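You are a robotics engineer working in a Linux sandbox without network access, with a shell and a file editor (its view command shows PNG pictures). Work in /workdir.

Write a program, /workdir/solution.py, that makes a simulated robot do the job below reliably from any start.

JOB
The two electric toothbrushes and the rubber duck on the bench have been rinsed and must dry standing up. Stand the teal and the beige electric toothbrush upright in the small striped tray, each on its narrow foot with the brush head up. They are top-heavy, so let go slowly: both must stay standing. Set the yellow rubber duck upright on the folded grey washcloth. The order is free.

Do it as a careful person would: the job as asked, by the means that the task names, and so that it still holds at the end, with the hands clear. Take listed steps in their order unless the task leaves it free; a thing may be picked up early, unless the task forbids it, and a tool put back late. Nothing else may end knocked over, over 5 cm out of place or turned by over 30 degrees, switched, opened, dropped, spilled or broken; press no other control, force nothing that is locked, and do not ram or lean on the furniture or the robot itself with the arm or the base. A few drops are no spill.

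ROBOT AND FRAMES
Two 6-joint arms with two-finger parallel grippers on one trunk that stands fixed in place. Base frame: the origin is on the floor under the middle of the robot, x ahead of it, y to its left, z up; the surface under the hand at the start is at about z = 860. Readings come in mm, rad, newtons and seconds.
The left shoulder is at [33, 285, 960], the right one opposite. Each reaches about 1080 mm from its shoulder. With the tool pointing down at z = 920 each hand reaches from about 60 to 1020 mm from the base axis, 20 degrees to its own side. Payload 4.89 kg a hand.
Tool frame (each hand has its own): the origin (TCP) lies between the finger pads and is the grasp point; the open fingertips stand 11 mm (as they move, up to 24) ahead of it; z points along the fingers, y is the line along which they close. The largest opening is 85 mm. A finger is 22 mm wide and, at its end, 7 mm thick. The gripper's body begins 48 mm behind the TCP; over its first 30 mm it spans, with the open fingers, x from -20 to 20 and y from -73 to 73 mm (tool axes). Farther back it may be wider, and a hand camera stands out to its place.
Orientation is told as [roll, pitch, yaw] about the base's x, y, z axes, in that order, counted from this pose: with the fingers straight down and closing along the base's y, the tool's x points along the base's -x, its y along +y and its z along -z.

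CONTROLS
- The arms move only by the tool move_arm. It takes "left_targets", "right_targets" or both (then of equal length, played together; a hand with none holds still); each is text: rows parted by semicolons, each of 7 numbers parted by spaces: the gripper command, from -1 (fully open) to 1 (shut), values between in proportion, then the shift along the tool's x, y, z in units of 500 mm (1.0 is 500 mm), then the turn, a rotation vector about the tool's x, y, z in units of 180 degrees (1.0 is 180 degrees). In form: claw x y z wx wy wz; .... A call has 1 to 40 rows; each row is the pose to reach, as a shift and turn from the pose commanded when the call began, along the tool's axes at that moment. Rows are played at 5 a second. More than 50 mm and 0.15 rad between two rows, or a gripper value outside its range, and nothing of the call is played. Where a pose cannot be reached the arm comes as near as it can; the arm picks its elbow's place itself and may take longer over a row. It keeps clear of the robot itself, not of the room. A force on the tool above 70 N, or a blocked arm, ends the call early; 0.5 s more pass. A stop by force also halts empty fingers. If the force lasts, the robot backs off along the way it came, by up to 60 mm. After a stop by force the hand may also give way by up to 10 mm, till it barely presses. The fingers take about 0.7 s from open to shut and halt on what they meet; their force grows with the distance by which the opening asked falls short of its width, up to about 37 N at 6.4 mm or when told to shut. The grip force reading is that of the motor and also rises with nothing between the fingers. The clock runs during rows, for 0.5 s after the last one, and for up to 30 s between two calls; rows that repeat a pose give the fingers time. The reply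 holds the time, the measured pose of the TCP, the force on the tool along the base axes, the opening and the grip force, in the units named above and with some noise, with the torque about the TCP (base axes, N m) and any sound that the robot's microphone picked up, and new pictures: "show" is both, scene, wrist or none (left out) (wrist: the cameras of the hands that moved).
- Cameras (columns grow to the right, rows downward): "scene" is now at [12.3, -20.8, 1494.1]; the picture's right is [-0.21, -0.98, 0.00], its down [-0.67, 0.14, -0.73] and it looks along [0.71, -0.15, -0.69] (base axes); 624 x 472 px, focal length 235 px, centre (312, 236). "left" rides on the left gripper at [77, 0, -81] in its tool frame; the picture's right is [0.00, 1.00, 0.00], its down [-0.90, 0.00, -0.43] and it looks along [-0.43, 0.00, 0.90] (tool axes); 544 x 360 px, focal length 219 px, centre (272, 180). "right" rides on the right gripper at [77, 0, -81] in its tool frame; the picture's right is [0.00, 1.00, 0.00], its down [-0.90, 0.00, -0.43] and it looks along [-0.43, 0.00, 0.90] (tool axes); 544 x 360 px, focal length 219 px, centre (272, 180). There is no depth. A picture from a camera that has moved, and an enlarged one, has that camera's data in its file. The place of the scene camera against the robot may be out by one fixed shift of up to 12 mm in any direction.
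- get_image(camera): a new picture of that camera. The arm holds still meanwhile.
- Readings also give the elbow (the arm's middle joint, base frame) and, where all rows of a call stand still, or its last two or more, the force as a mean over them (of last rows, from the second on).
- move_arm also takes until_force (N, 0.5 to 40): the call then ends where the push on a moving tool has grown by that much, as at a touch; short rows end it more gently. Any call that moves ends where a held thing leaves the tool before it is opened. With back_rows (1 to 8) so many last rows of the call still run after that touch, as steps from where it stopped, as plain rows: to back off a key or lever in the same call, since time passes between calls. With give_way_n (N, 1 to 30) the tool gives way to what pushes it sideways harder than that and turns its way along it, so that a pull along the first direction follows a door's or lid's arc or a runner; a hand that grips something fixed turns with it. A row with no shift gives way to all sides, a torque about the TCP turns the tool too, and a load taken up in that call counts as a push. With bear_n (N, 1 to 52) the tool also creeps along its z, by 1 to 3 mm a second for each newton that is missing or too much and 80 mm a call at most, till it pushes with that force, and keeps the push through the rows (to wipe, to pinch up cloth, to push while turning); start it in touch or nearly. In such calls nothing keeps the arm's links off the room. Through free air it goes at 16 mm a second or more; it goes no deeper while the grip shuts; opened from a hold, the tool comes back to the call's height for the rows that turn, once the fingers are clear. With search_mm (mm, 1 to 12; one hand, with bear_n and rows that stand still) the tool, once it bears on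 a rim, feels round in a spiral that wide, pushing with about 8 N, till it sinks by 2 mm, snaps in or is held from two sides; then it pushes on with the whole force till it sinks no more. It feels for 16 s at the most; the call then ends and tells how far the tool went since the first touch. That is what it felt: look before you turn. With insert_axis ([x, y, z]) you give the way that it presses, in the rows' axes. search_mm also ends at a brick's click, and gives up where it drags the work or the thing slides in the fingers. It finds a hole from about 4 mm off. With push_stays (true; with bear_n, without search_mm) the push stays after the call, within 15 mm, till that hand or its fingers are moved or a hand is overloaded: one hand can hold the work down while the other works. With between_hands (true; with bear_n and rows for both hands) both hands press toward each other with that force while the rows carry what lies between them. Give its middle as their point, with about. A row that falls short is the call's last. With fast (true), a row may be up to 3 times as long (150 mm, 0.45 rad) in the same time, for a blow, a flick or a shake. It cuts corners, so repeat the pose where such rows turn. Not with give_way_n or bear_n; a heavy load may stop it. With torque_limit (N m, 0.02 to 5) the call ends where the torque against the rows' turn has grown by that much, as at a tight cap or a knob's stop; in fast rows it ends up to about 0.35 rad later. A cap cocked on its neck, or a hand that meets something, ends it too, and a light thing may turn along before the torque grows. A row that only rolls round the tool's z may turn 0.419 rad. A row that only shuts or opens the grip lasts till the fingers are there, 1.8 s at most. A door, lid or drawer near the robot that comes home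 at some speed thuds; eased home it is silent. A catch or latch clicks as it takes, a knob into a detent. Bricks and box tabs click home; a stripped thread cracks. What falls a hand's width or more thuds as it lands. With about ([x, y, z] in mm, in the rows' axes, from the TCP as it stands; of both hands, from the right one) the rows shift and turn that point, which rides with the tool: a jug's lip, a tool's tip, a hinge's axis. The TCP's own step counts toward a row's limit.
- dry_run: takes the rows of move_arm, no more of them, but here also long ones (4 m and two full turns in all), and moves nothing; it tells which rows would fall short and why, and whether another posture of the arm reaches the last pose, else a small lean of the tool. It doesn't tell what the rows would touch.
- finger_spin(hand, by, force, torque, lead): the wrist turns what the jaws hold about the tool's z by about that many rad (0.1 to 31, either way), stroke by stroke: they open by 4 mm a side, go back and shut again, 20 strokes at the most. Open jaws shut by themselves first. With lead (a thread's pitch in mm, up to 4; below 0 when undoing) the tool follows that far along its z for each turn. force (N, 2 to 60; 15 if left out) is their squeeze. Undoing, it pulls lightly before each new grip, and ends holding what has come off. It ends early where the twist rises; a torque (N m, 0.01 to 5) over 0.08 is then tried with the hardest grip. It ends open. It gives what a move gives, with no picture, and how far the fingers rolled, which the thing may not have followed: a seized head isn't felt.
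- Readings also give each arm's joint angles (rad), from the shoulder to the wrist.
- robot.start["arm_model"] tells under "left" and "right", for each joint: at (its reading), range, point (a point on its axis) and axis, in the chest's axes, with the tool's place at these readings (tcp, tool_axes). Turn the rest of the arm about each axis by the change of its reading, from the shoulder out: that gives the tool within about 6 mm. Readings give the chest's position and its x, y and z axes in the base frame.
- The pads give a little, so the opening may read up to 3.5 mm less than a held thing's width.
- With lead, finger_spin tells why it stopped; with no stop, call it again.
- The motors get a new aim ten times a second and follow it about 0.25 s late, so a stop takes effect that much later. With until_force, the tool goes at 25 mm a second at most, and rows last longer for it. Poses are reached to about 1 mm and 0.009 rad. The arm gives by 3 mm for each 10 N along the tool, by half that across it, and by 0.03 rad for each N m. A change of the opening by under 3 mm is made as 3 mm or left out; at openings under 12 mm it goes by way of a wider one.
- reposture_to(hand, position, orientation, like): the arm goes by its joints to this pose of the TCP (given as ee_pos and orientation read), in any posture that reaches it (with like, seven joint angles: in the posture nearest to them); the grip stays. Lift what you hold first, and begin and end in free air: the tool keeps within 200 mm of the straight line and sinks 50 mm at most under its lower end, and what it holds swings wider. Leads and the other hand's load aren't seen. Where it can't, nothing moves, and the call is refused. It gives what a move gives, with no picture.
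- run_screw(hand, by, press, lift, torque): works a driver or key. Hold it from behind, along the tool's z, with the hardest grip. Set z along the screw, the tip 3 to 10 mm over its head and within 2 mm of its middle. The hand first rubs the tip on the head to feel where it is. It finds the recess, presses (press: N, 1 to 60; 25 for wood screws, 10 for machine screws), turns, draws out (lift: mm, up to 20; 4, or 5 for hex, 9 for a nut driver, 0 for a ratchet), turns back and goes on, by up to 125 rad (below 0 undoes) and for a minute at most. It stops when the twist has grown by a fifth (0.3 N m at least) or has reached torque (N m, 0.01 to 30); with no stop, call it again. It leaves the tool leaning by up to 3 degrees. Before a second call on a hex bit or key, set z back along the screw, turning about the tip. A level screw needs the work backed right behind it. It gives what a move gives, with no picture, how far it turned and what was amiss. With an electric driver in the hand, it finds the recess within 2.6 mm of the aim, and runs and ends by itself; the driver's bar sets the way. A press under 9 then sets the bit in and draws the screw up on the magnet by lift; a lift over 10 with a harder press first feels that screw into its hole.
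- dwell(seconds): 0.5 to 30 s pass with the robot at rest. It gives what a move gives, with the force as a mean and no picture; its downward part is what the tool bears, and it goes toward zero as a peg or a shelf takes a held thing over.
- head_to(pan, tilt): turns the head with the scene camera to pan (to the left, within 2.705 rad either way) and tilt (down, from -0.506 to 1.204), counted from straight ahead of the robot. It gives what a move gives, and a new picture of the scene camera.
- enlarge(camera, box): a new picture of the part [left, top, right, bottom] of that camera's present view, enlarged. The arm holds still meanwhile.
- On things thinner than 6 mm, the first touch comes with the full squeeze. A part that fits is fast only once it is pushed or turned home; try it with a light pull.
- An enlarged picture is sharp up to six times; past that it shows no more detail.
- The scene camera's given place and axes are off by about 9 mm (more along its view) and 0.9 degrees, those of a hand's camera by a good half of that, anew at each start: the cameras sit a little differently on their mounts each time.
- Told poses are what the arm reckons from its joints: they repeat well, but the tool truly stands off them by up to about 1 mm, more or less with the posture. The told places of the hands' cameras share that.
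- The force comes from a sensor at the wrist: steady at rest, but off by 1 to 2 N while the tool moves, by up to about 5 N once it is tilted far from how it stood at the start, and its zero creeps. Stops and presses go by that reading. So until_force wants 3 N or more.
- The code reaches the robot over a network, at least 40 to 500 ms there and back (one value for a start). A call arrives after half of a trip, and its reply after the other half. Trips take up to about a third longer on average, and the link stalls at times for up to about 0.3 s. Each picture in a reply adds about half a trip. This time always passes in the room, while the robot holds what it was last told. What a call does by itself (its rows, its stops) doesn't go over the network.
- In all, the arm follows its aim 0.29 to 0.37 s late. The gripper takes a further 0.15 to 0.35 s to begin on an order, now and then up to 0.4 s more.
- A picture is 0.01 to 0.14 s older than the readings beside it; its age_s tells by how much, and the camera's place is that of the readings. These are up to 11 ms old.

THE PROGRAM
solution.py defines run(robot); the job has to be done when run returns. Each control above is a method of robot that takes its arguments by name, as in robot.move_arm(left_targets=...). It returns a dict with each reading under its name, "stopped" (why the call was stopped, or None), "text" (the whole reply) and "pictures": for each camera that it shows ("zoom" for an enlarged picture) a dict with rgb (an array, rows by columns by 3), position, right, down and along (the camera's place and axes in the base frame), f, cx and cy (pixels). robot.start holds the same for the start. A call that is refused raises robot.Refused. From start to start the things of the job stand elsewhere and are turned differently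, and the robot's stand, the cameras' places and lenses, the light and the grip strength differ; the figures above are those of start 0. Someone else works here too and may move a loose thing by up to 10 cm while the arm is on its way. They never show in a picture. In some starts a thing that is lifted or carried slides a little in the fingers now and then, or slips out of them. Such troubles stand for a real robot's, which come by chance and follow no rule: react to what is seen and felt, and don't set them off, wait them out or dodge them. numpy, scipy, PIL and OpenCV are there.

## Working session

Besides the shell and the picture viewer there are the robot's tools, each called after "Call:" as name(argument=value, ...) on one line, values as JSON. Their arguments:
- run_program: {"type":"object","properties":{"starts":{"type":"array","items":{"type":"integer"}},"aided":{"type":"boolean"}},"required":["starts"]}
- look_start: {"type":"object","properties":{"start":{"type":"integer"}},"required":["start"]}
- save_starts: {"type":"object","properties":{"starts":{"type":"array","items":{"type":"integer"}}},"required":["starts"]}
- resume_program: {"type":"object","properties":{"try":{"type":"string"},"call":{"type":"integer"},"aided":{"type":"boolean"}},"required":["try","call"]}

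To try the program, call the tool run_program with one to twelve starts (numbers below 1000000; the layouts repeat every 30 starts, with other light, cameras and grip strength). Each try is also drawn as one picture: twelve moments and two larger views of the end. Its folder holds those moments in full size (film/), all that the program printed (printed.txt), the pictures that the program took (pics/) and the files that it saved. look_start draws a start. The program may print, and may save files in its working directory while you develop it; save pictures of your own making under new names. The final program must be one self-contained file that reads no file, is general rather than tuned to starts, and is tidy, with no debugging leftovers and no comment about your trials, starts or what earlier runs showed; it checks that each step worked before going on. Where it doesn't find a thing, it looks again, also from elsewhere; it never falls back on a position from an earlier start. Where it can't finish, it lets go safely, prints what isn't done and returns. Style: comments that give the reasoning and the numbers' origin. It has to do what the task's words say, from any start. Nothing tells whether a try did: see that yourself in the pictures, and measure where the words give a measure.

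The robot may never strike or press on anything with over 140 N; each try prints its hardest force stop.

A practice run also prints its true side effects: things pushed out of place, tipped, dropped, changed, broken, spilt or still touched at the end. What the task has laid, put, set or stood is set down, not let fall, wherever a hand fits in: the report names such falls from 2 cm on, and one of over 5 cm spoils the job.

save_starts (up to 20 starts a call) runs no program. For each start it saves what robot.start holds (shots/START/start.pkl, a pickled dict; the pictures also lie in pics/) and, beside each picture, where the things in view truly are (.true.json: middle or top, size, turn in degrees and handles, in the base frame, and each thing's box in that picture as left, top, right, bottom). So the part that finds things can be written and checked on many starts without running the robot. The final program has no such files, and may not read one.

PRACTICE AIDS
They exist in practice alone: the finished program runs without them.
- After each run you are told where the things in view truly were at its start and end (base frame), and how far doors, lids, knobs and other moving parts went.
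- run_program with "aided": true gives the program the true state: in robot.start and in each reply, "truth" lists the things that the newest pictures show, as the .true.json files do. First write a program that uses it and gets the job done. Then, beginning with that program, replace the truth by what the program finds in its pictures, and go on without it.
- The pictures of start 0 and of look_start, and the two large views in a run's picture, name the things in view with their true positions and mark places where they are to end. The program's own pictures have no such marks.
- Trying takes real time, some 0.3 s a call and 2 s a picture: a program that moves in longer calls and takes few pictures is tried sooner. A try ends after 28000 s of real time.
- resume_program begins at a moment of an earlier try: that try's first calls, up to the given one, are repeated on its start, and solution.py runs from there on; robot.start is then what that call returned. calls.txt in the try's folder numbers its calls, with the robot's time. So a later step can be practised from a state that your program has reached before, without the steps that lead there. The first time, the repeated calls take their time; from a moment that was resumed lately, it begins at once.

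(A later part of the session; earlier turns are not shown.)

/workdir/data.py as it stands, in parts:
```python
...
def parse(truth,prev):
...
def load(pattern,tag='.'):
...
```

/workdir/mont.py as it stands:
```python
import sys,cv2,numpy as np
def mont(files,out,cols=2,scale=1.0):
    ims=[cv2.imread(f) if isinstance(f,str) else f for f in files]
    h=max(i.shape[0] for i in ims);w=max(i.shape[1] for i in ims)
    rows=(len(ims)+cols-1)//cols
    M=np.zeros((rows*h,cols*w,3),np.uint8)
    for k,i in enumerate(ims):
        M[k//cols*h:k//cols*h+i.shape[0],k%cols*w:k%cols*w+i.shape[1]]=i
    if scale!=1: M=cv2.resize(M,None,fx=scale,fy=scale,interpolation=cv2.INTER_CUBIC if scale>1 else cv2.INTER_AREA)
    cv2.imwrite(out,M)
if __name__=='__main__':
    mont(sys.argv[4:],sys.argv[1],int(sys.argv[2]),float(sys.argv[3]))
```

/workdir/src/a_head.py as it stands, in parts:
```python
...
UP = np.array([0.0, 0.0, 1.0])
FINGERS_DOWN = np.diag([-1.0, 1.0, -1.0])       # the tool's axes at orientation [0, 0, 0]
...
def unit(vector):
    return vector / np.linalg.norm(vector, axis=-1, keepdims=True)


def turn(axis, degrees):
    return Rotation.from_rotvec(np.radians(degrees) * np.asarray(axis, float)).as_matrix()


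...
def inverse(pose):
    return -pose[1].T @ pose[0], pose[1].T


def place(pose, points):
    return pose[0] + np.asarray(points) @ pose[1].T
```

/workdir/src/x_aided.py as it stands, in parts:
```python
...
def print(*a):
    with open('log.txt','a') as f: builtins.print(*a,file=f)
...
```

View /workdir/v/a.png

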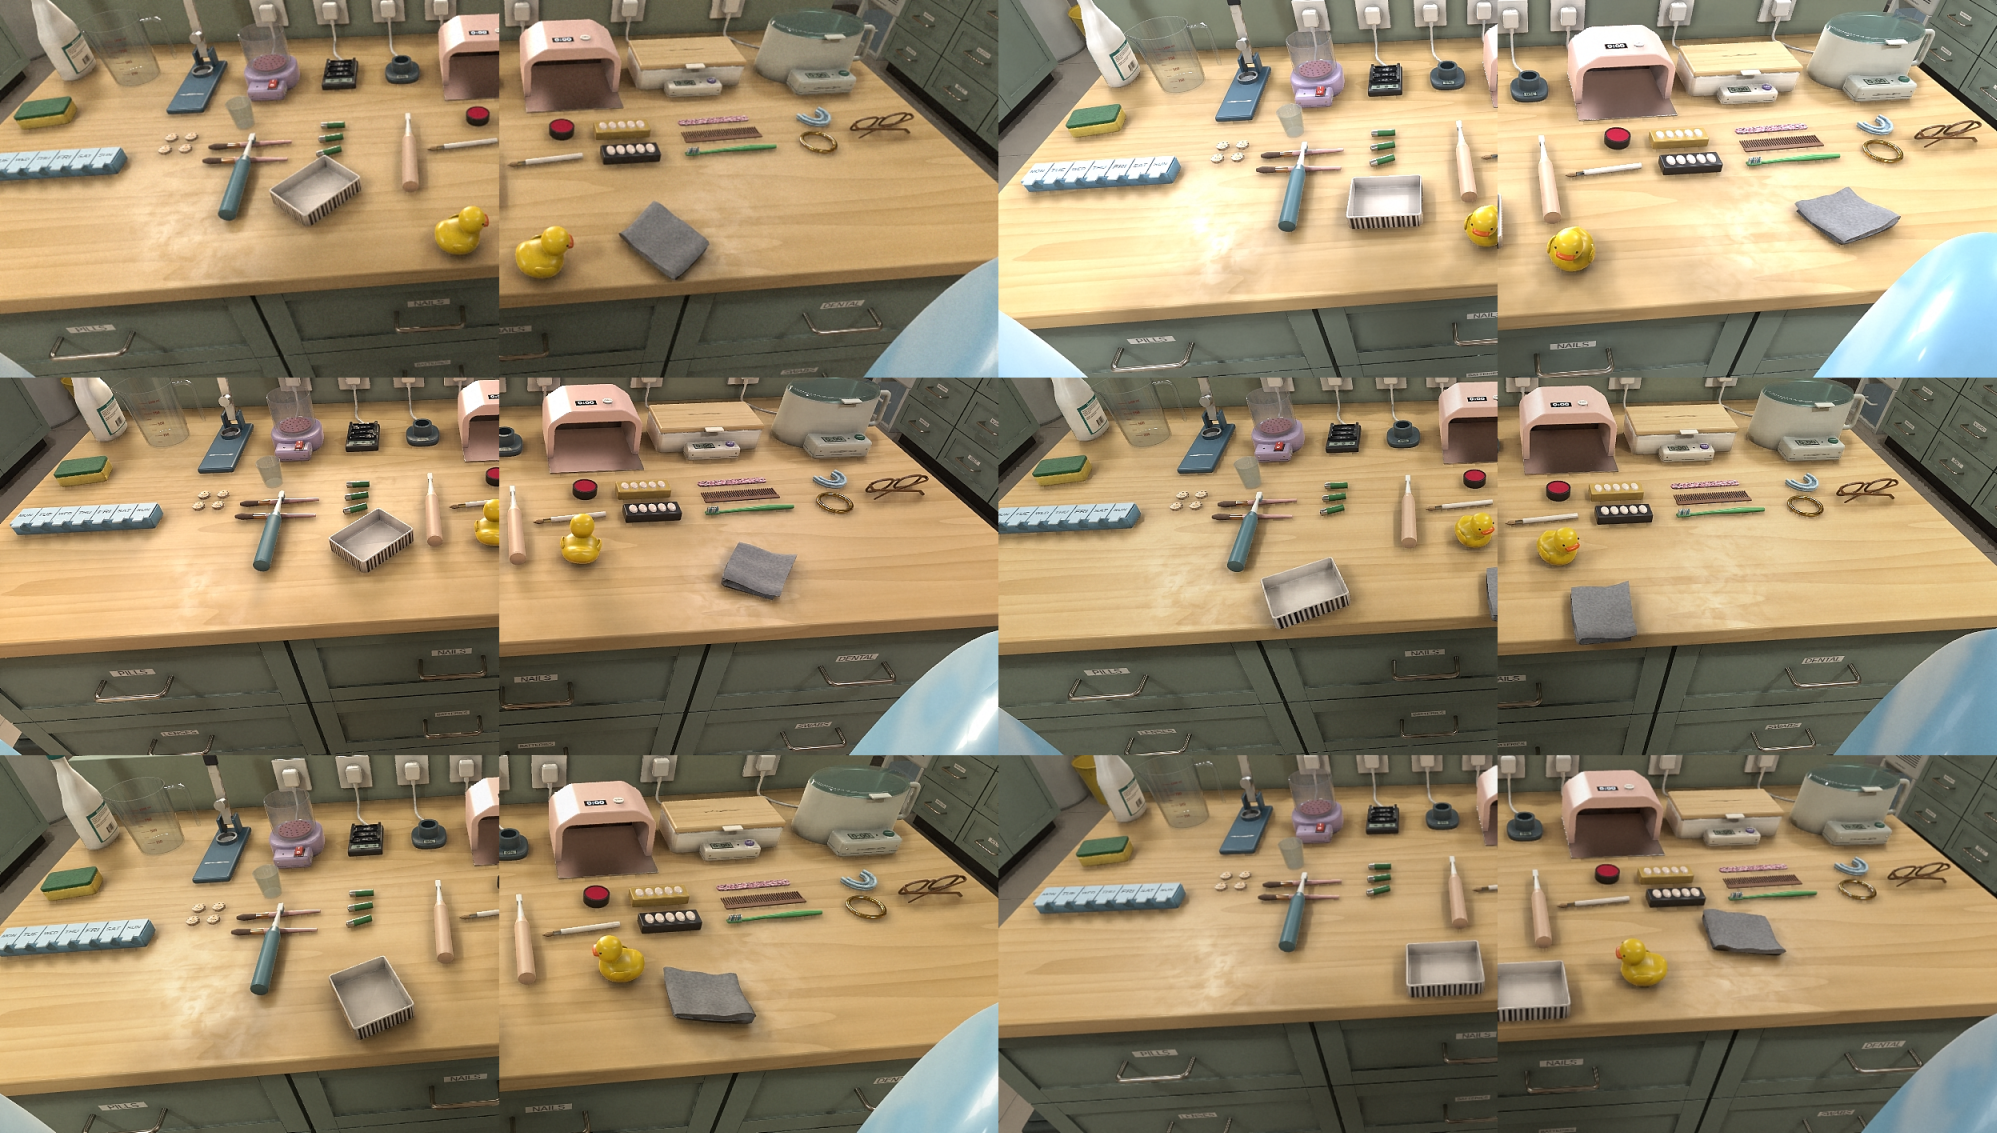

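View /workdir/v/b.png

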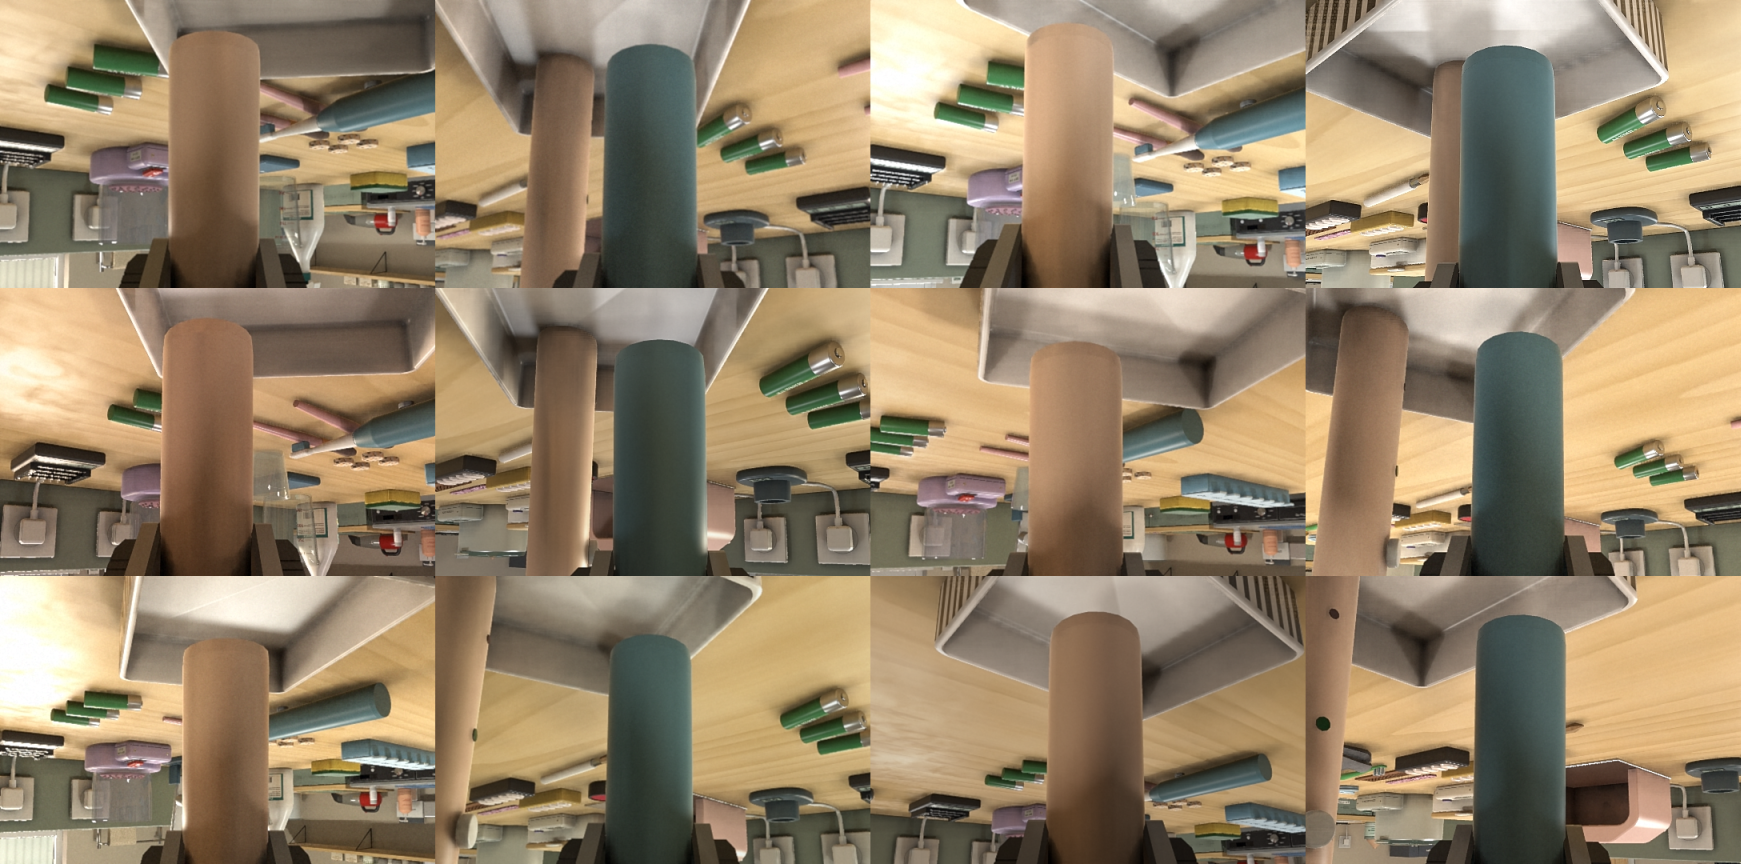

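```bash
cd /workdir && python3 -c "import matplotlib; print(matplotlib.__version__)"; python3 -c "import sklearn"; cat >> data.py <<'E'
def starts(cams=('left','right','scene')):
    for d in sorted(glob.glob('shots/*'),key=lambda s:int(s.split('/')[1])):
        S=pickle.load(open(d+'/start.pkl','rb')); W={}
        for c in ('scene','left','right'):
            T=parse(json.load(open(f'{d}/pics/000_{c}.true.json'))['things'],W)
            for k in('teal','beige'):
                if k in T: T[k]=(T[k][0],unit(np.array([1,0,.03])),88,True)
            W.update(T)
            if c in cams: yield dict(cam=S['pictures'][c],T=T,W=dict(W),state=S,src=c,name=c,run=d,tag='start',file=f'{d}/pics/000_{c}.png')
def proj(c,P):
    d=np.asarray(P,float)-c['position']; w=d@c['along']
    return np.stack([c['cx']+c['f']*(d@c['right'])/w,c['cy']+c['f']*(d@c['down'])/w],-1)
def toolpose(e):
    s=e['state']; h=e['src']
    return np.array(s[h+'_ee_pos']),Rotation.from_euler('xyz',s[h+'_orientation']).as_matrix()@FINGERS_DOWN
E
cat > col.py <<'E'
from data import *
from mont import mont
rng=np.random.default_rng(0)
S={}
def add(k,c,P,ref,img):
    uv=np.round(proj(c,P)).astype(int); ok=(uv[:,0]>=0)&(uv[:,0]<img.shape[1])&(uv[:,1]>=0)&(uv[:,1]<(img.shape[0] if img.shape[0]>400 else 205))
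    v=img[uv[ok,1],uv[ok,0]]
    if len(v): S.setdefault(k,[]).append(v-ref)
refs=[]
for e in itertools.chain(starts(('left','right')),load('runs/00[67]*','hover|_low|survey')):
    c=e['cam']; rgb=cv2.GaussianBlur(c['rgb'].astype(np.float32),(0,0),0.8); L=np.log(rgb+8)
    F=np.dstack([L[...,0]-L[...,1],L[...,1]-L[...,2],L[...,1]])
    m=(F[...,0]>0.05)&(F[...,0]<0.4)&(F[...,1]>0.22)&(F[...,1]<0.75)&(rgb[...,1]>90)&(rgb[...,0]<250)
    ref=np.median(F[m],0); refs.append(ref)
    for k,t in e['T'].items():
        if k in('teal','beige'): P=t[0]+np.outer(rng.uniform(-55,40,40),t[1])+rng.uniform(-1,1,(40,3))*(5 if e['src']!='scene' else 0)
        elif k=='duck': P=t[0]+rng.uniform(-15,15,(40,3))-[0,0,8]
        else: P=t[0]+rng.uniform(-30,30,(40,3))*[1,1,0]
        if k in('teal','beige') and e['src']=='scene': continue
        add(k,c,P,ref,F)
    W=e['W']; P=np.column_stack([rng.uniform(W['teal'][0][0]-180,W['teal'][0][0]+40,200),rng.uniform(-700,450,200),np.full(200,860)])
    for k,t in W.items():
        d=P-t[0]
        if k in('teal','beige'): P=P[(np.abs(d[:,1])>35)|(d[:,0]<-100)]
        else: P=P[np.hypot(d[:,0],d[:,1])>110]
    add('bench',c,P,ref,F)
print(np.percentile(refs,[0,10,50,90,100],axis=0).round(2))
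im=np.full((800,800,3),255,np.uint8); im2=im.copy()
cols=dict(bench=(0,120,200),teal=(160,130,0),beige=(200,0,255),duck=(0,200,200),tray=(0,160,0),cloth=(0,0,0))
for k in cols:
    v=np.concatenate(S[k]); print(k,len(v),np.percentile(v,[3,15,50,85,97],axis=0).T.round(2).tolist())
    for a,b,l in v[rng.permutation(len(v))[:5000]]:
        cv2.circle(im,(int(550+a*700),int(500-b*500)),1,cols[k],-1); cv2.circle(im2,(int(600+l*400),int(500-b*500)),1,cols[k],-1)
mont([im,im2],'v/a.png',2,0.8)
E_=list(starts(('left',)))
ims=[]
for e in E_[:6]:
    c=e['cam']; T=toolpose(e); o=e['state']['left_opening']/2
    im=cv2.resize(c['rgb'][200:330,100:230,::-1],None,fx=4,fy=4,interpolation=cv2.INTER_CUBIC)
    for x in(-11,11):
        for y in(o,o+7):
            for z in(11,-26.5):
                u=(proj(c,place(T,[x,-y,z]))-[100,200])*4; cv2.circle(im,(int(u[0]),int(u[1])),2,(0,0,255),-1)
    ims.append(im); print(place(inverse(T),c['position']).round(1),(T[1].T@c['along']).round(3))
mont(ims,'v/b.png',3,0.8)
E
python3 col.py
```

```text
[[0.12 0.28 4.9 ]
 [0.16 0.31 5.  ]
 [0.19 0.34 5.14]
 [0.21 0.37 5.26]
 [0.24 0.42 5.32]]
bench 7176 [[-0.09, -0.03, -0.0, 0.01, 0.02], [-0.14, -0.06, -0.01, 0.03, 0.06], [-0.22, -0.06, 0.04, 0.12, 0.21]]
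teal 894 [[-0.46, -0.44, -0.42, -0.38, -0.3], [-0.39, -0.38, -0.37, -0.35, -0.31], [-0.47, -0.33, -0.24, -0.15, -0.05]]
beige 1501 [[-0.03, -0.02, -0.0, 0.04, 0.07], [-0.2, -0.18, -0.15, -0.1, -0.07], [-0.43, -0.26, -0.01, 0.11, 0.17]]
duck 3634 [[-0.04, 0.0, 0.03, 0.07, 0.13], [0.31, 0.7, 1.12, 1.39, 1.68], [-0.67, -0.41, -0.15, 0.04, 0.2]]
tray 3046 [[-0.13, -0.12, -0.11, -0.1, -0.04], [-0.28, -0.27, -0.26, -0.24, -0.18], [-0.64, -0.22, 0.07, 0.19, 0.27]]
cloth 2135 [[-0.17, -0.16, -0.16, -0.14, 0.03], [-0.34, -0.33, -0.32, -0.31, 1.13], [-0.75, -0.28, -0.2, -0.13, 0.08]]
[ 75.8  -1.  -81.3] [-0.43   0.001  0.903]
[ 75.4  -0.9 -81.6] [-0.43  -0.001  0.903]
[ 75.7  -1.1 -81.2] [-0.43   0.     0.903]
[ 75.8  -0.8 -81.3] [-0.43   0.     0.903]
[ 75.6  -1.1 -81.3] [-0.431  0.     0.902]
[ 75.8  -1.  -81.2] [-0.431  0.001  0.902]Traceback (most recent call last):
  File "<string>", line 1, in <module>
    import matplotlib; print(matplotlib.__version__)
    ^^^^^^^^^^^^^^^^^
ModuleNotFoundError: No module named 'matplotlib'
Traceback (most recent call last):
  File "<string>", line 1, in <module>
    import sklearn
ModuleNotFoundError: No module named 'sklearn'
```

View /workdir/v/a.png

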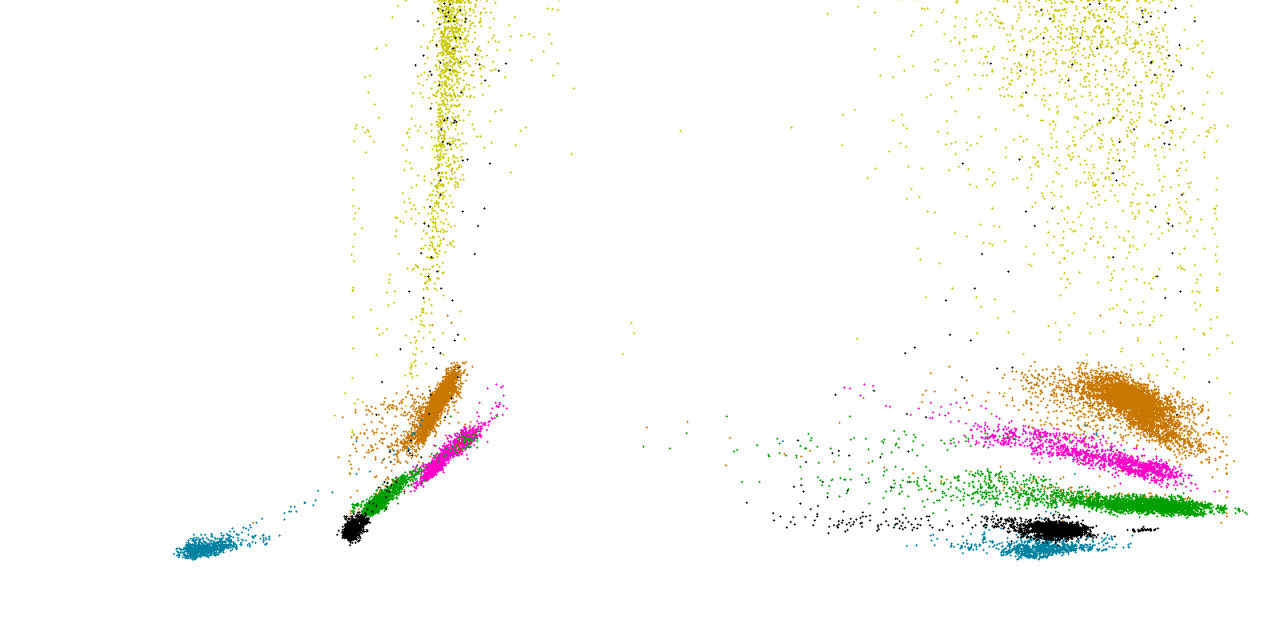

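View /workdir/v/b.png

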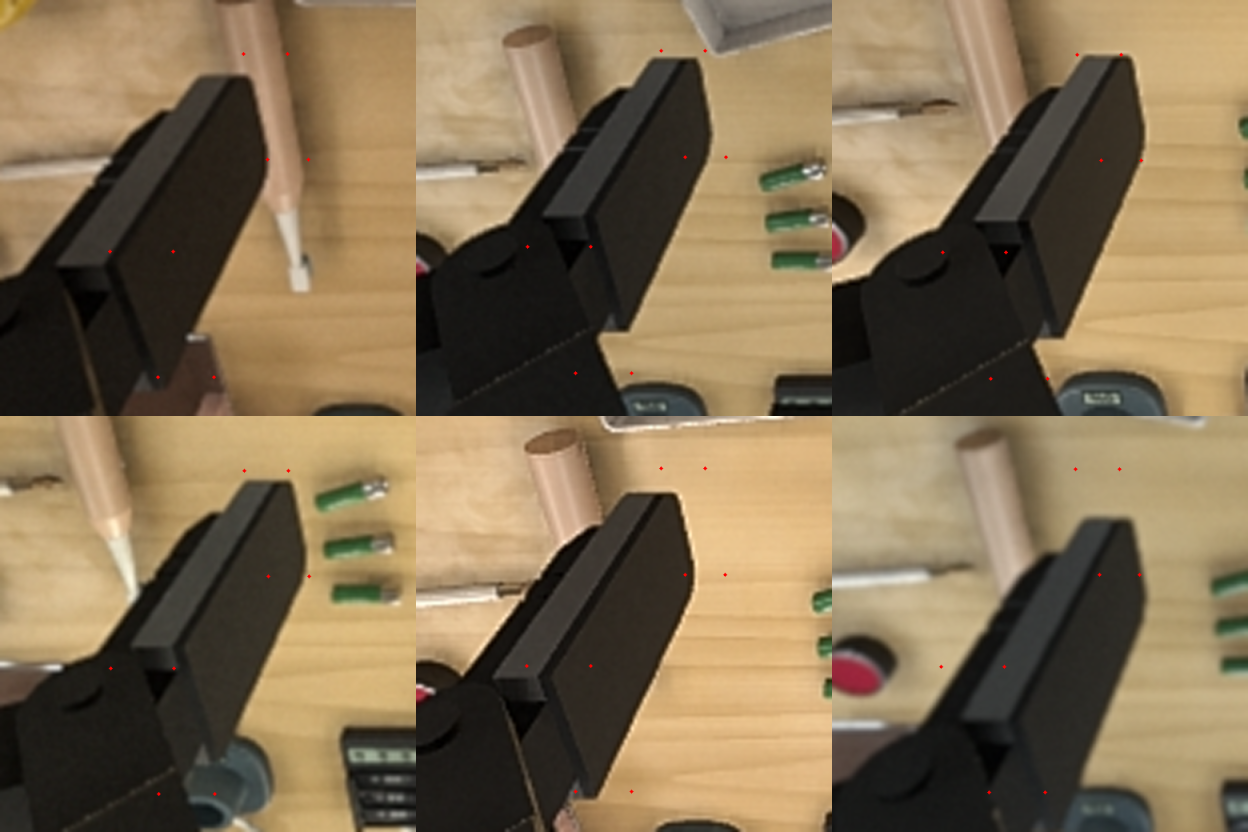

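```bash
cd /workdir && cat > src/b1_view.py <<'E'
# ---------------------------------------------------------------------------------------------
# Pictures
# ---------------------------------------------------------------------------------------------

def ramp(value, zero, one):
    return np.clip((value - zero) / (one - zero), 0, 1)


def box(xs, ys, zs):
    return np.array(list(itertools.product(xs, ys, zs)), float)


def sample(image, pixels):
    """The image's values between pixels; pixels has (column, row) as its last axis."""
    grid = pixels.reshape(-1, pixels.shape[-2], 2).astype(np.float32)
    values = cv2.remap(image, grid, None, cv2.INTER_LINEAR, borderMode=cv2.BORDER_REPLICATE)
    return values.reshape(pixels.shape[:-1] + image.shape[2:])


def climb(score, steps, rounds):
    """Maximises score(x) from x = 0 by a pattern search that halves its steps `rounds` times."""
    moves = np.diag(np.array(steps, float))[np.nonzero(steps)]
    x = np.zeros(len(steps))
    best = score(x)
    for _ in range(rounds):
        for _ in range(12):
            before = x
            for move in moves:
                for trial in (x + move, x - move):
                    value = score(trial)
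                    if value > best:
                        x, best = trial, value
                        break
            if x is before:
                break
            stride = x - before                     # follow a slanting ridge while that pays
            while (value := score(x + stride)) > best:
                x, best = x + stride, value
        moves = moves / 2
    return x, best


class View:
    """A picture with its camera, and how much each pixel looks like each material (0 to 1)."""

    def __init__(self, picture):
        self.rgb = picture["rgb"].astype(np.float32)
        self.height, self.width = self.rgb.shape[:2]
        self.position = np.array(picture["position"], float)
        self.axes = np.column_stack([picture["right"], picture["down"], picture["along"]])
        self.focal = picture["f"]
        self.centre = np.array([picture["cx"], picture["cy"]]) - 0.5    # array indices count middles
        self.visible = np.ones(self.rgb.shape[:2], np.float32)
        self.looks = self.classify()

    def classify(self):
        """Colours are log ratios of channels less those of the wood, which cancels cast and light.

        Typical values (red, yellow, light): teal -0.42, -0.37, -0.25; beige 0, -0.15, 0; duck
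        0.03, 1.1, -0.15; tray -0.11, -0.26, 0.07; cloth -0.16, -0.32, -0.2.  Grain, shade and
        glare move the wood along red = 0.3 yellow; only the beige lies on the red side of that.
        """
        smooth = cv2.GaussianBlur(self.rgb, (0, 0), 0.8)
        r, g, b = np.moveaxis(np.log(smooth + 8), 2, 0)
        red, yellow = r - g, g - b
        wooden = ((red > 0.05) & (red < 0.4) & (yellow > 0.22) & (yellow < 0.75)
                  & (smooth[..., 1] > 80) & (smooth[..., 0] < 250))
        wood = [np.median(c[wooden]) for c in (red, yellow, g)] if wooden.mean() > 0.02 else (0.19, 0.34, 5.14)
        red, yellow, light = red - wood[0], yellow - wood[1], g - wood[2]
        pink = red - 0.3 * yellow
        self.light = light
        looks = {
            "teal": ramp(red, -0.22, -0.3) * ramp(yellow, -0.5, -0.44) * ramp(yellow, -0.16, -0.24),
            "beige": (ramp(pink, 0.012, 0.03) * ramp(pink, 0.16, 0.12) * ramp(yellow, -0.27, -0.23)
                      * ramp(yellow, 0.1, 0.03) * ramp(light, -1.2, -0.9)),
            "yellow": ramp(yellow, 0.16, 0.36) * ramp(red, -0.24, -0.18),
            "orange": ramp(yellow, 0.0, 0.15) * ramp(red, 0.22, 0.36),
            "grey": ramp(yellow + 0.08 * light, -0.14, -0.2) * ramp(red, -0.26, -0.21) * ramp(pink, 0.025, 0.005),
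            "dark": ramp(light, -0.6, -0.9),
            "wood": (ramp(pink, 0.03, 0.015) * ramp(yellow, -0.22, -0.16) * ramp(yellow, 0.26, 0.16)
                     * ramp(light, -0.8, -0.6) * np.maximum(ramp(pink, -0.06, -0.04), smooth[..., 0] > 248)),
        }
        looks["white"] = looks["grey"] * ramp(light, -0.45, -0.15)
        # The tray's outer walls count as tray although every other stripe is dark brown.
        looks["tray"] = cv2.morphologyEx(np.maximum(looks["grey"], looks["dark"] * ramp(yellow, 0.0, -0.06)),
                                         cv2.MORPH_CLOSE, np.ones((3, 3), np.uint8))
        return looks

    def project(self, points):
        local = (np.asarray(points) - self.position) @ self.axes
        return self.centre + self.focal * local[..., :2] / np.maximum(local[..., 2:], 5.0)

    def unproject(self, pixels, z):
        """The points at height z that these pixels show."""
        flat = (np.asarray(pixels, float) - self.centre) / self.focal
        rays = flat @ self.axes[:, :2].T + self.axes[:, 2]
        return self.position + rays * ((z - self.position[2]) / np.minimum(rays[..., 2:], -0.05))

    def outline(self, points):
        return cv2.convexHull(self.project(points).astype(np.float32))[:, 0]

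    def stencil(self, solids):
        """1 where any of these convex solids appears."""
        mask = np.zeros((self.height, self.width), np.uint8)
        for points in solids:
            corners = np.round(16 * self.outline(points).clip(-1e5, 1e5)).astype(np.int32)
            cv2.fillConvexPoly(mask, corners, 1, shift=4)
        return mask

    def hide(self, solids, margin=2):
        """Marks the pixels behind these solids as telling nothing, for or against."""
        self.visible[cv2.dilate(self.stencil(solids), np.ones((2 * margin + 1,) * 2, np.uint8)) > 0] = 0

    def votes(self, material):
        """Running sums along the rows of +1 for pixels of that material and -1 for all others."""
        votes = (2 * self.looks[material] - 1) * self.visible
        return np.pad(np.cumsum(votes, 1, dtype=np.float64), ((0, 0), (1, 1)))


def sum_inside(running, corners):
    """The sum of an image inside a convex polygon, to a fraction of a pixel, from running sums."""
    top, bottom = corners[:, 1].min(), corners[:, 1].max()
    rows = np.arange(max(0, round(top)), min(len(running) - 1, round(bottom)) + 1)
    if len(rows) == 0:
        return 0.0
    first = corners[:, 1].argmin()
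    ring = np.concatenate([corners[first:], corners[:first + 1]])
    last = ring[:, 1].argmax()
    sums = []
    for chain in (ring[:last + 1], ring[:last - 1:-1] if last else ring[:1]):
        columns = (np.interp(rows, chain[:, 1], chain[:, 0]) + 0.5).clip(0, running.shape[1] - 2)
        whole = columns.astype(int)
        sums.append(running[rows, whole] + (columns - whole) * (running[rows, whole + 1] - running[rows, whole]))
    share = np.minimum(rows + 0.5, bottom) - np.maximum(rows - 0.5, top)
    return float(share @ (sums[0] - sums[1]))


def fingertip_reach(opening):
    """How far the fingertips stand ahead of the TCP: an arc from 24 mm shut to 11 mm open."""
    return 24 - 13 * (opening / 85) ** 2


def finger_solids(opening):
    """Convex solids (tool frame) that cover what the hand camera sees of its own gripper."""
    half, tip = opening / 2, fingertip_reach(opening)
    pad = box((-11, 11), (half, half + 10), (tip - 38, tip))
    links = np.concatenate([box((-14, 14), (half, half + 20), (tip - 33,)), box((-20, 20), (6, 75), (-58,))])
    return [solid * [1, side, 1] for solid in (pad, links) for side in (-1, 1)] + [
        box((-20, 20), (-45, 45), (-70, -48))]


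def remount(view, tool, correction):
    """Moves the view's camera by a shift in the tool's axes and a roll (degrees) about its sight."""
    view.position = view.position + tool[1] @ correction[:3]
    view.axes = view.axes @ turn(UP, correction[3])


def mount_correction(view, tool, opening):
    """How the hand camera truly sits, from where it sees the edges of the open black fingertips.

    The mount is off by some 5 mm, too much for a grip with 8 mm to spare on each side.  Returns
    the correction for remount() and the share of the edges that were found there.
    """
    half = opening / 2
    corners = np.array([(11, half + 7, 4), (11, half + 7, 11), (11, half, 11), (-11, half, 11), (-11, half, -14)])
    points, normals = [], []
    for side in (-1, 1):
        chain = place(tool, corners * [1, side, 1])
        for a, b, count in zip(chain, chain[1:], (5, 9, 12, 16)):
            points.append(a + np.linspace(0.15, 0.85, count)[:, None] * (b - a))
            along = unit(view.project(b) - view.project(a))
            normals.append(np.tile(side * np.array([-along[1], along[0]]), (count, 1)))
    points, normals = np.concatenate(points), np.concatenate(normals)
    brightness = np.minimum(np.exp(view.light), 1.0)

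    def contrast(correction, gap):
        local = (points - view.position - tool[1] @ correction[:3]) @ view.axes @ turn(UP, correction[3])
        pixels = view.centre + view.focal * local[:, :2] / local[:, 2:]
        outside, inside = sample(brightness, np.stack([pixels + gap * normals, pixels - gap * normals]))
        return outside - inside

    sideways = tool[1].T @ view.axes[:, :2]
    grid = [np.append(sideways @ shift, 0) for shift in itertools.product(np.arange(-12, 13, 1.5), repeat=2)]
    correction = max(grid, key=lambda c: contrast(c, 3.0).sum())
    for gap, steps in ((2.5, (1, 1, 1, 0.5)), (1.0, (0.5, 0.5, 0.5, 0.25))):
        correction = correction + climb(lambda x: contrast(correction + x, gap).sum(), steps, 4)[0]
    return correction, np.mean(contrast(correction, 2.0) > 0.2)


E
cat > t_cal.py <<'E'
from data import *
from mont import mont
exec(open('src/b1_view.py').read())
np.set_printoptions(precision=1,suppress=True,linewidth=170)
C={}
for e in starts(('left','right')):
    v=View(e['cam']); c,q=mount_correction(v,toolpose(e),e['state'][e['src']+'_opening']); C.setdefault(e['src'],[]).append([*c,q*100])
for k,v in C.items(): v=np.array(v); print(k,v.mean(0),v.std(0),v.min(0),v.max(0))
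D={}
for e in load('runs/007*','duck_hover|lost|duck_done'):
    if e['src']!='scene' and e['state'][e['src']+'_opening']>84:
        v=View(e['cam']); c,q=mount_correction(v,toolpose(e),e['state'][e['src']+'_opening']); D.setdefault((e['run'],e['src']),[]).append([*c,q*100])
for k,v in D.items(): v=np.array(v); g=v[v[:,4]>85]; print(k,len(v),g.mean(0),g.std(0),v[:,4])
ims=[]
for e in list(load('runs/007_start1[06]','survey|duck_hover|beige_hover|beige_stage|teal_over$|duck_over'))[:16]:
    v=View(e['cam'])
    if e['src']!='scene':
        T=toolpose(e); v.hide([place(T,s) for s in finger_solids(e['state'][e['src']+'_opening'])])
    L=v.looks; im=sum(L[k][...,None]*np.array(c) for k,c in dict(teal=(255,120,0),beige=(200,0,255),yellow=(0,255,0),orange=(0,-255,255),tray=(180,180,180),wood=(0,50,90)).items())
    im=im.clip(0,255)*(0.3+0.7*v.visible[...,None]); im[v.visible==0]=v.rgb[v.visible==0][:,::-1]
    ims.append(cv2.resize(im.astype(np.uint8),(544,360)))
mont(ims,'v/a.png',4,0.8)
E
python3 t_cal.py
```

```text
left [ 2.9  1.7  0.8 -0.1 77.3] [ 3.3  3.1  3.7  0.5 16.9] [-5.4 -5.1 -6.6 -1.  44. ] [  9.3   7.2   7.5   0.9 100. ]
right [ 0.3  0.7 -0.7 -0.  75.4] [ 3.8  4.7  3.3  0.7 18.6] [-6.2 -8.5 -7.7 -1.8 45.2] [  6.5   6.9   5.6   1.1 100. ]
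('runs/007_start10', 'right') 3 [nan nan nan nan nan] [nan nan nan nan nan] [66.7 70.2 75. ]
('runs/007_start16', 'right') 4 [-6.8  6.5 -3.3 -0.6 93.7] [0.1 0.3 0.5 0.2 4.6] [ 89.3 100.   73.8  91.7]
('runs/007_start21', 'right') 5 [-5.8  3.9  1.9  0.1 88.1] [0. 0. 0. 0. 0.] [65.5 69.  54.8 67.9 88.1]
('runs/007_start25', 'right') 2 [nan nan nan nan nan] [nan nan nan nan nan] [64.3 58.3]
('runs/007_start3', 'right') 2 [ 7.  -2.3 -5.4  0.  92.9] [0. 0. 0. 0. 0.] [92.9 71.4]
('runs/007_start6', 'right') 3 [nan nan nan nan nan] [nan nan nan nan nan] [54.8 48.8 65.5]
('runs/007_start8', 'right') 2 [-2.3  1.  -3.8 -0.1 96.4] [0. 0. 0. 0. 0.] [73.8 96.4]
('runs/007_start9', 'right') 4 [nan nan nan nan nan] [nan nan nan nan nan] [66.7 66.7 70.2 66.7]
('runs/007_start9', 'left') 1 [  9.8   1.4  -7.5   0.  100. ] [0. 0. 0. 0. 0.] [100.]/workdir/t_cal.py:13: RuntimeWarning: Mean of empty slice.
  for k,v in D.items(): v=np.array(v); g=v[v[:,4]>85]; print(k,len(v),g.mean(0),g.std(0),v[:,4])
numpy/_core/_methods.py:136: RuntimeWarning: invalid value encountered in divide
  ret = um.true_divide(
numpy/_core/_methods.py:222: RuntimeWarning: Degrees of freedom <= 0 for slice
  ret = _var(a, axis=axis, dtype=dtype, out=out, ddof=ddof,
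numpy/_core/_methods.py:180: RuntimeWarning: invalid value encountered in divide
  arrmean = um.true_divide(arrmean, div, out=arrmean,
numpy/_core/_methods.py:211: RuntimeWarning: invalid value encountered in divide
  ret = um.true_divide(
```

View /workdir/v/a.png

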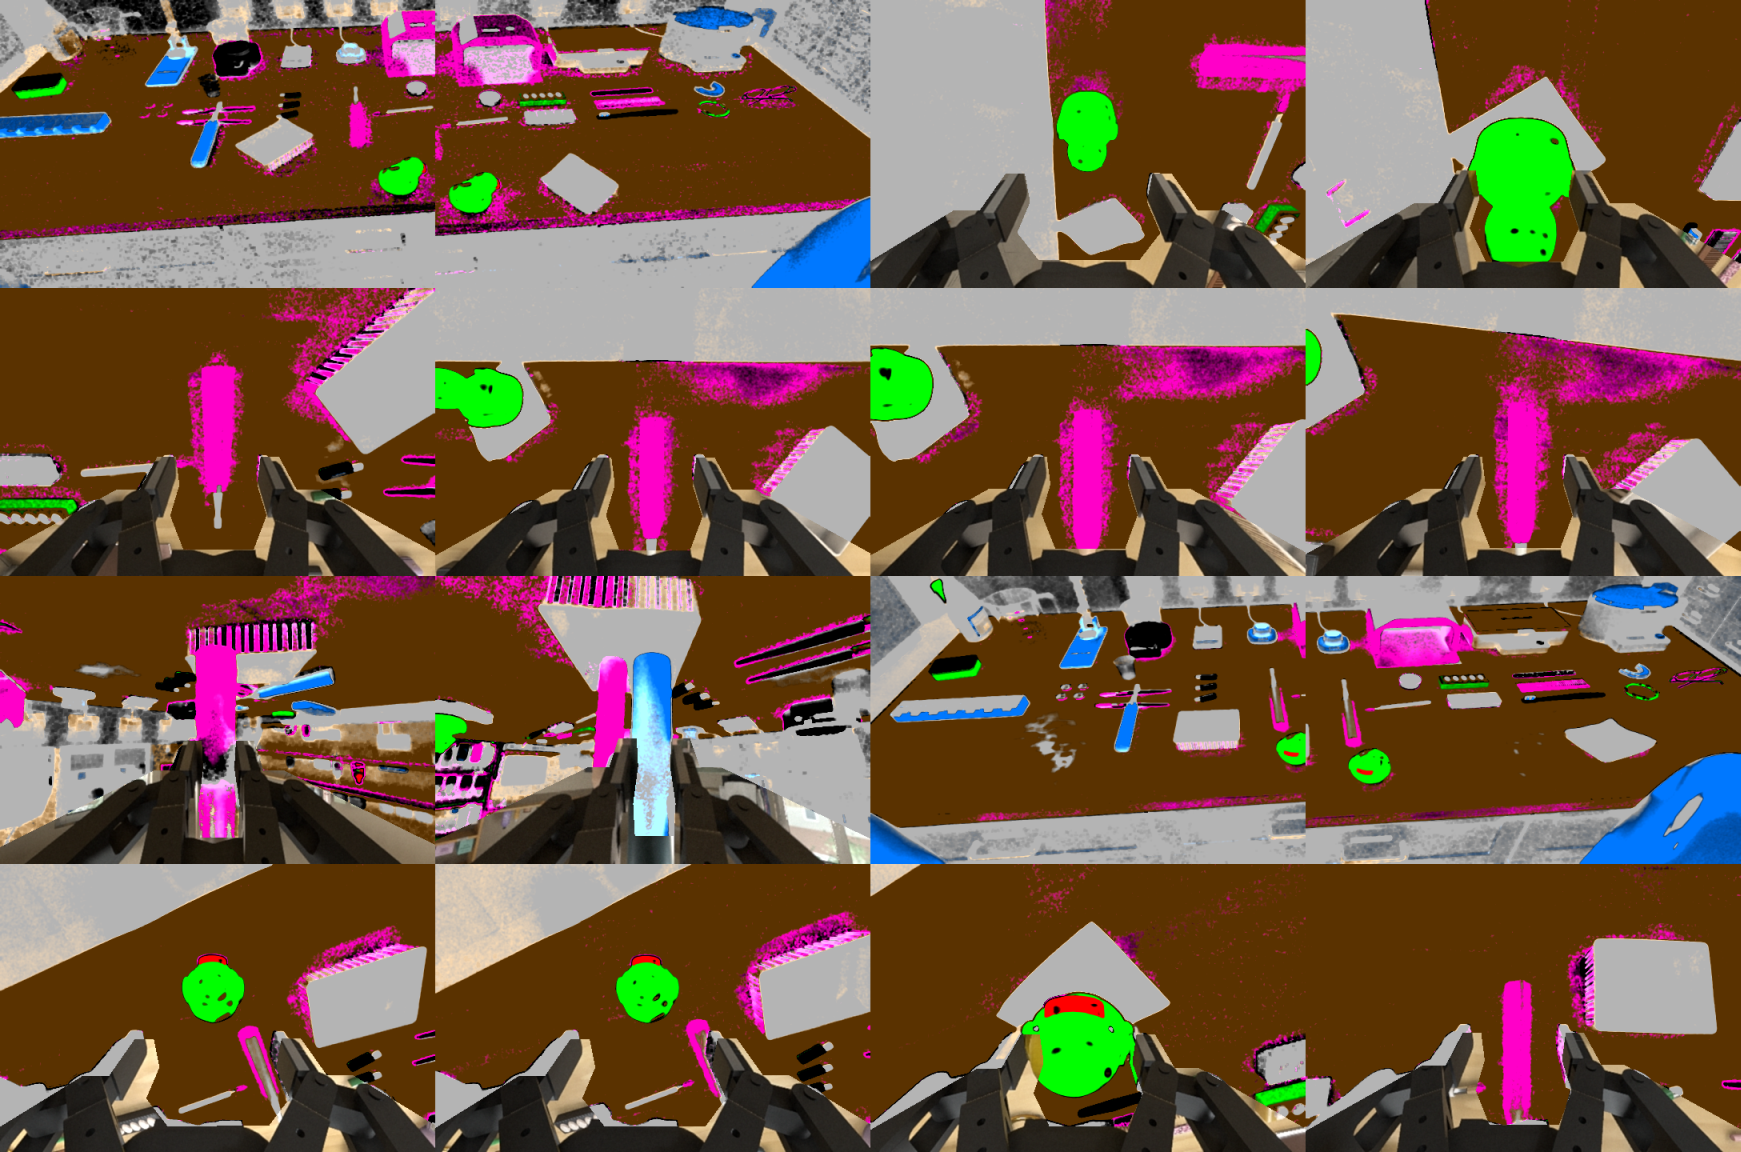

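```bash
cd /workdir && cat > t_cal2.py <<'E'
from data import *
from mont import mont
exec(open('src/b1_view.py').read())
ims=[]
for e in list(starts(('left',)))[:6]:
    v=View(e['cam']); T=toolpose(e); o=e['state']['left_opening']; c,q=mount_correction(v,T,o); remount(v,T,c); o/=2
    im=cv2.resize(e['cam']['rgb'][205:305,130:410,::-1],None,fx=3,fy=3,interpolation=cv2.INTER_CUBIC)
    for p in box((-11,11),(o,o+7,-o,-o-7),(11,-26.5)):
        u=(v.project(place(T,p))+.5-[130,205])*3; cv2.circle(im,(int(u[0]),int(u[1])),2,(0,0,255),-1)
    ims.append(im); print(c.round(1),q)
mont(ims,'v/b.png',2,1)
E
python3 t_cal2.py
```

```text
[0.3 5.1 3.7 0. ] 0.8571428571428571
[4.3 5.2 2.9 0.1] 0.4880952380952381
[ 2.9  0.1 -3.7 -0.7] 0.8928571428571429
[ 5.   1.8 -3.9 -0.9] 0.9880952380952381
[ 2.7  5.   0.3 -0.3] 0.8333333333333334
[ 6.  -2.6  4.7 -0.8] 0.9642857142857143
```

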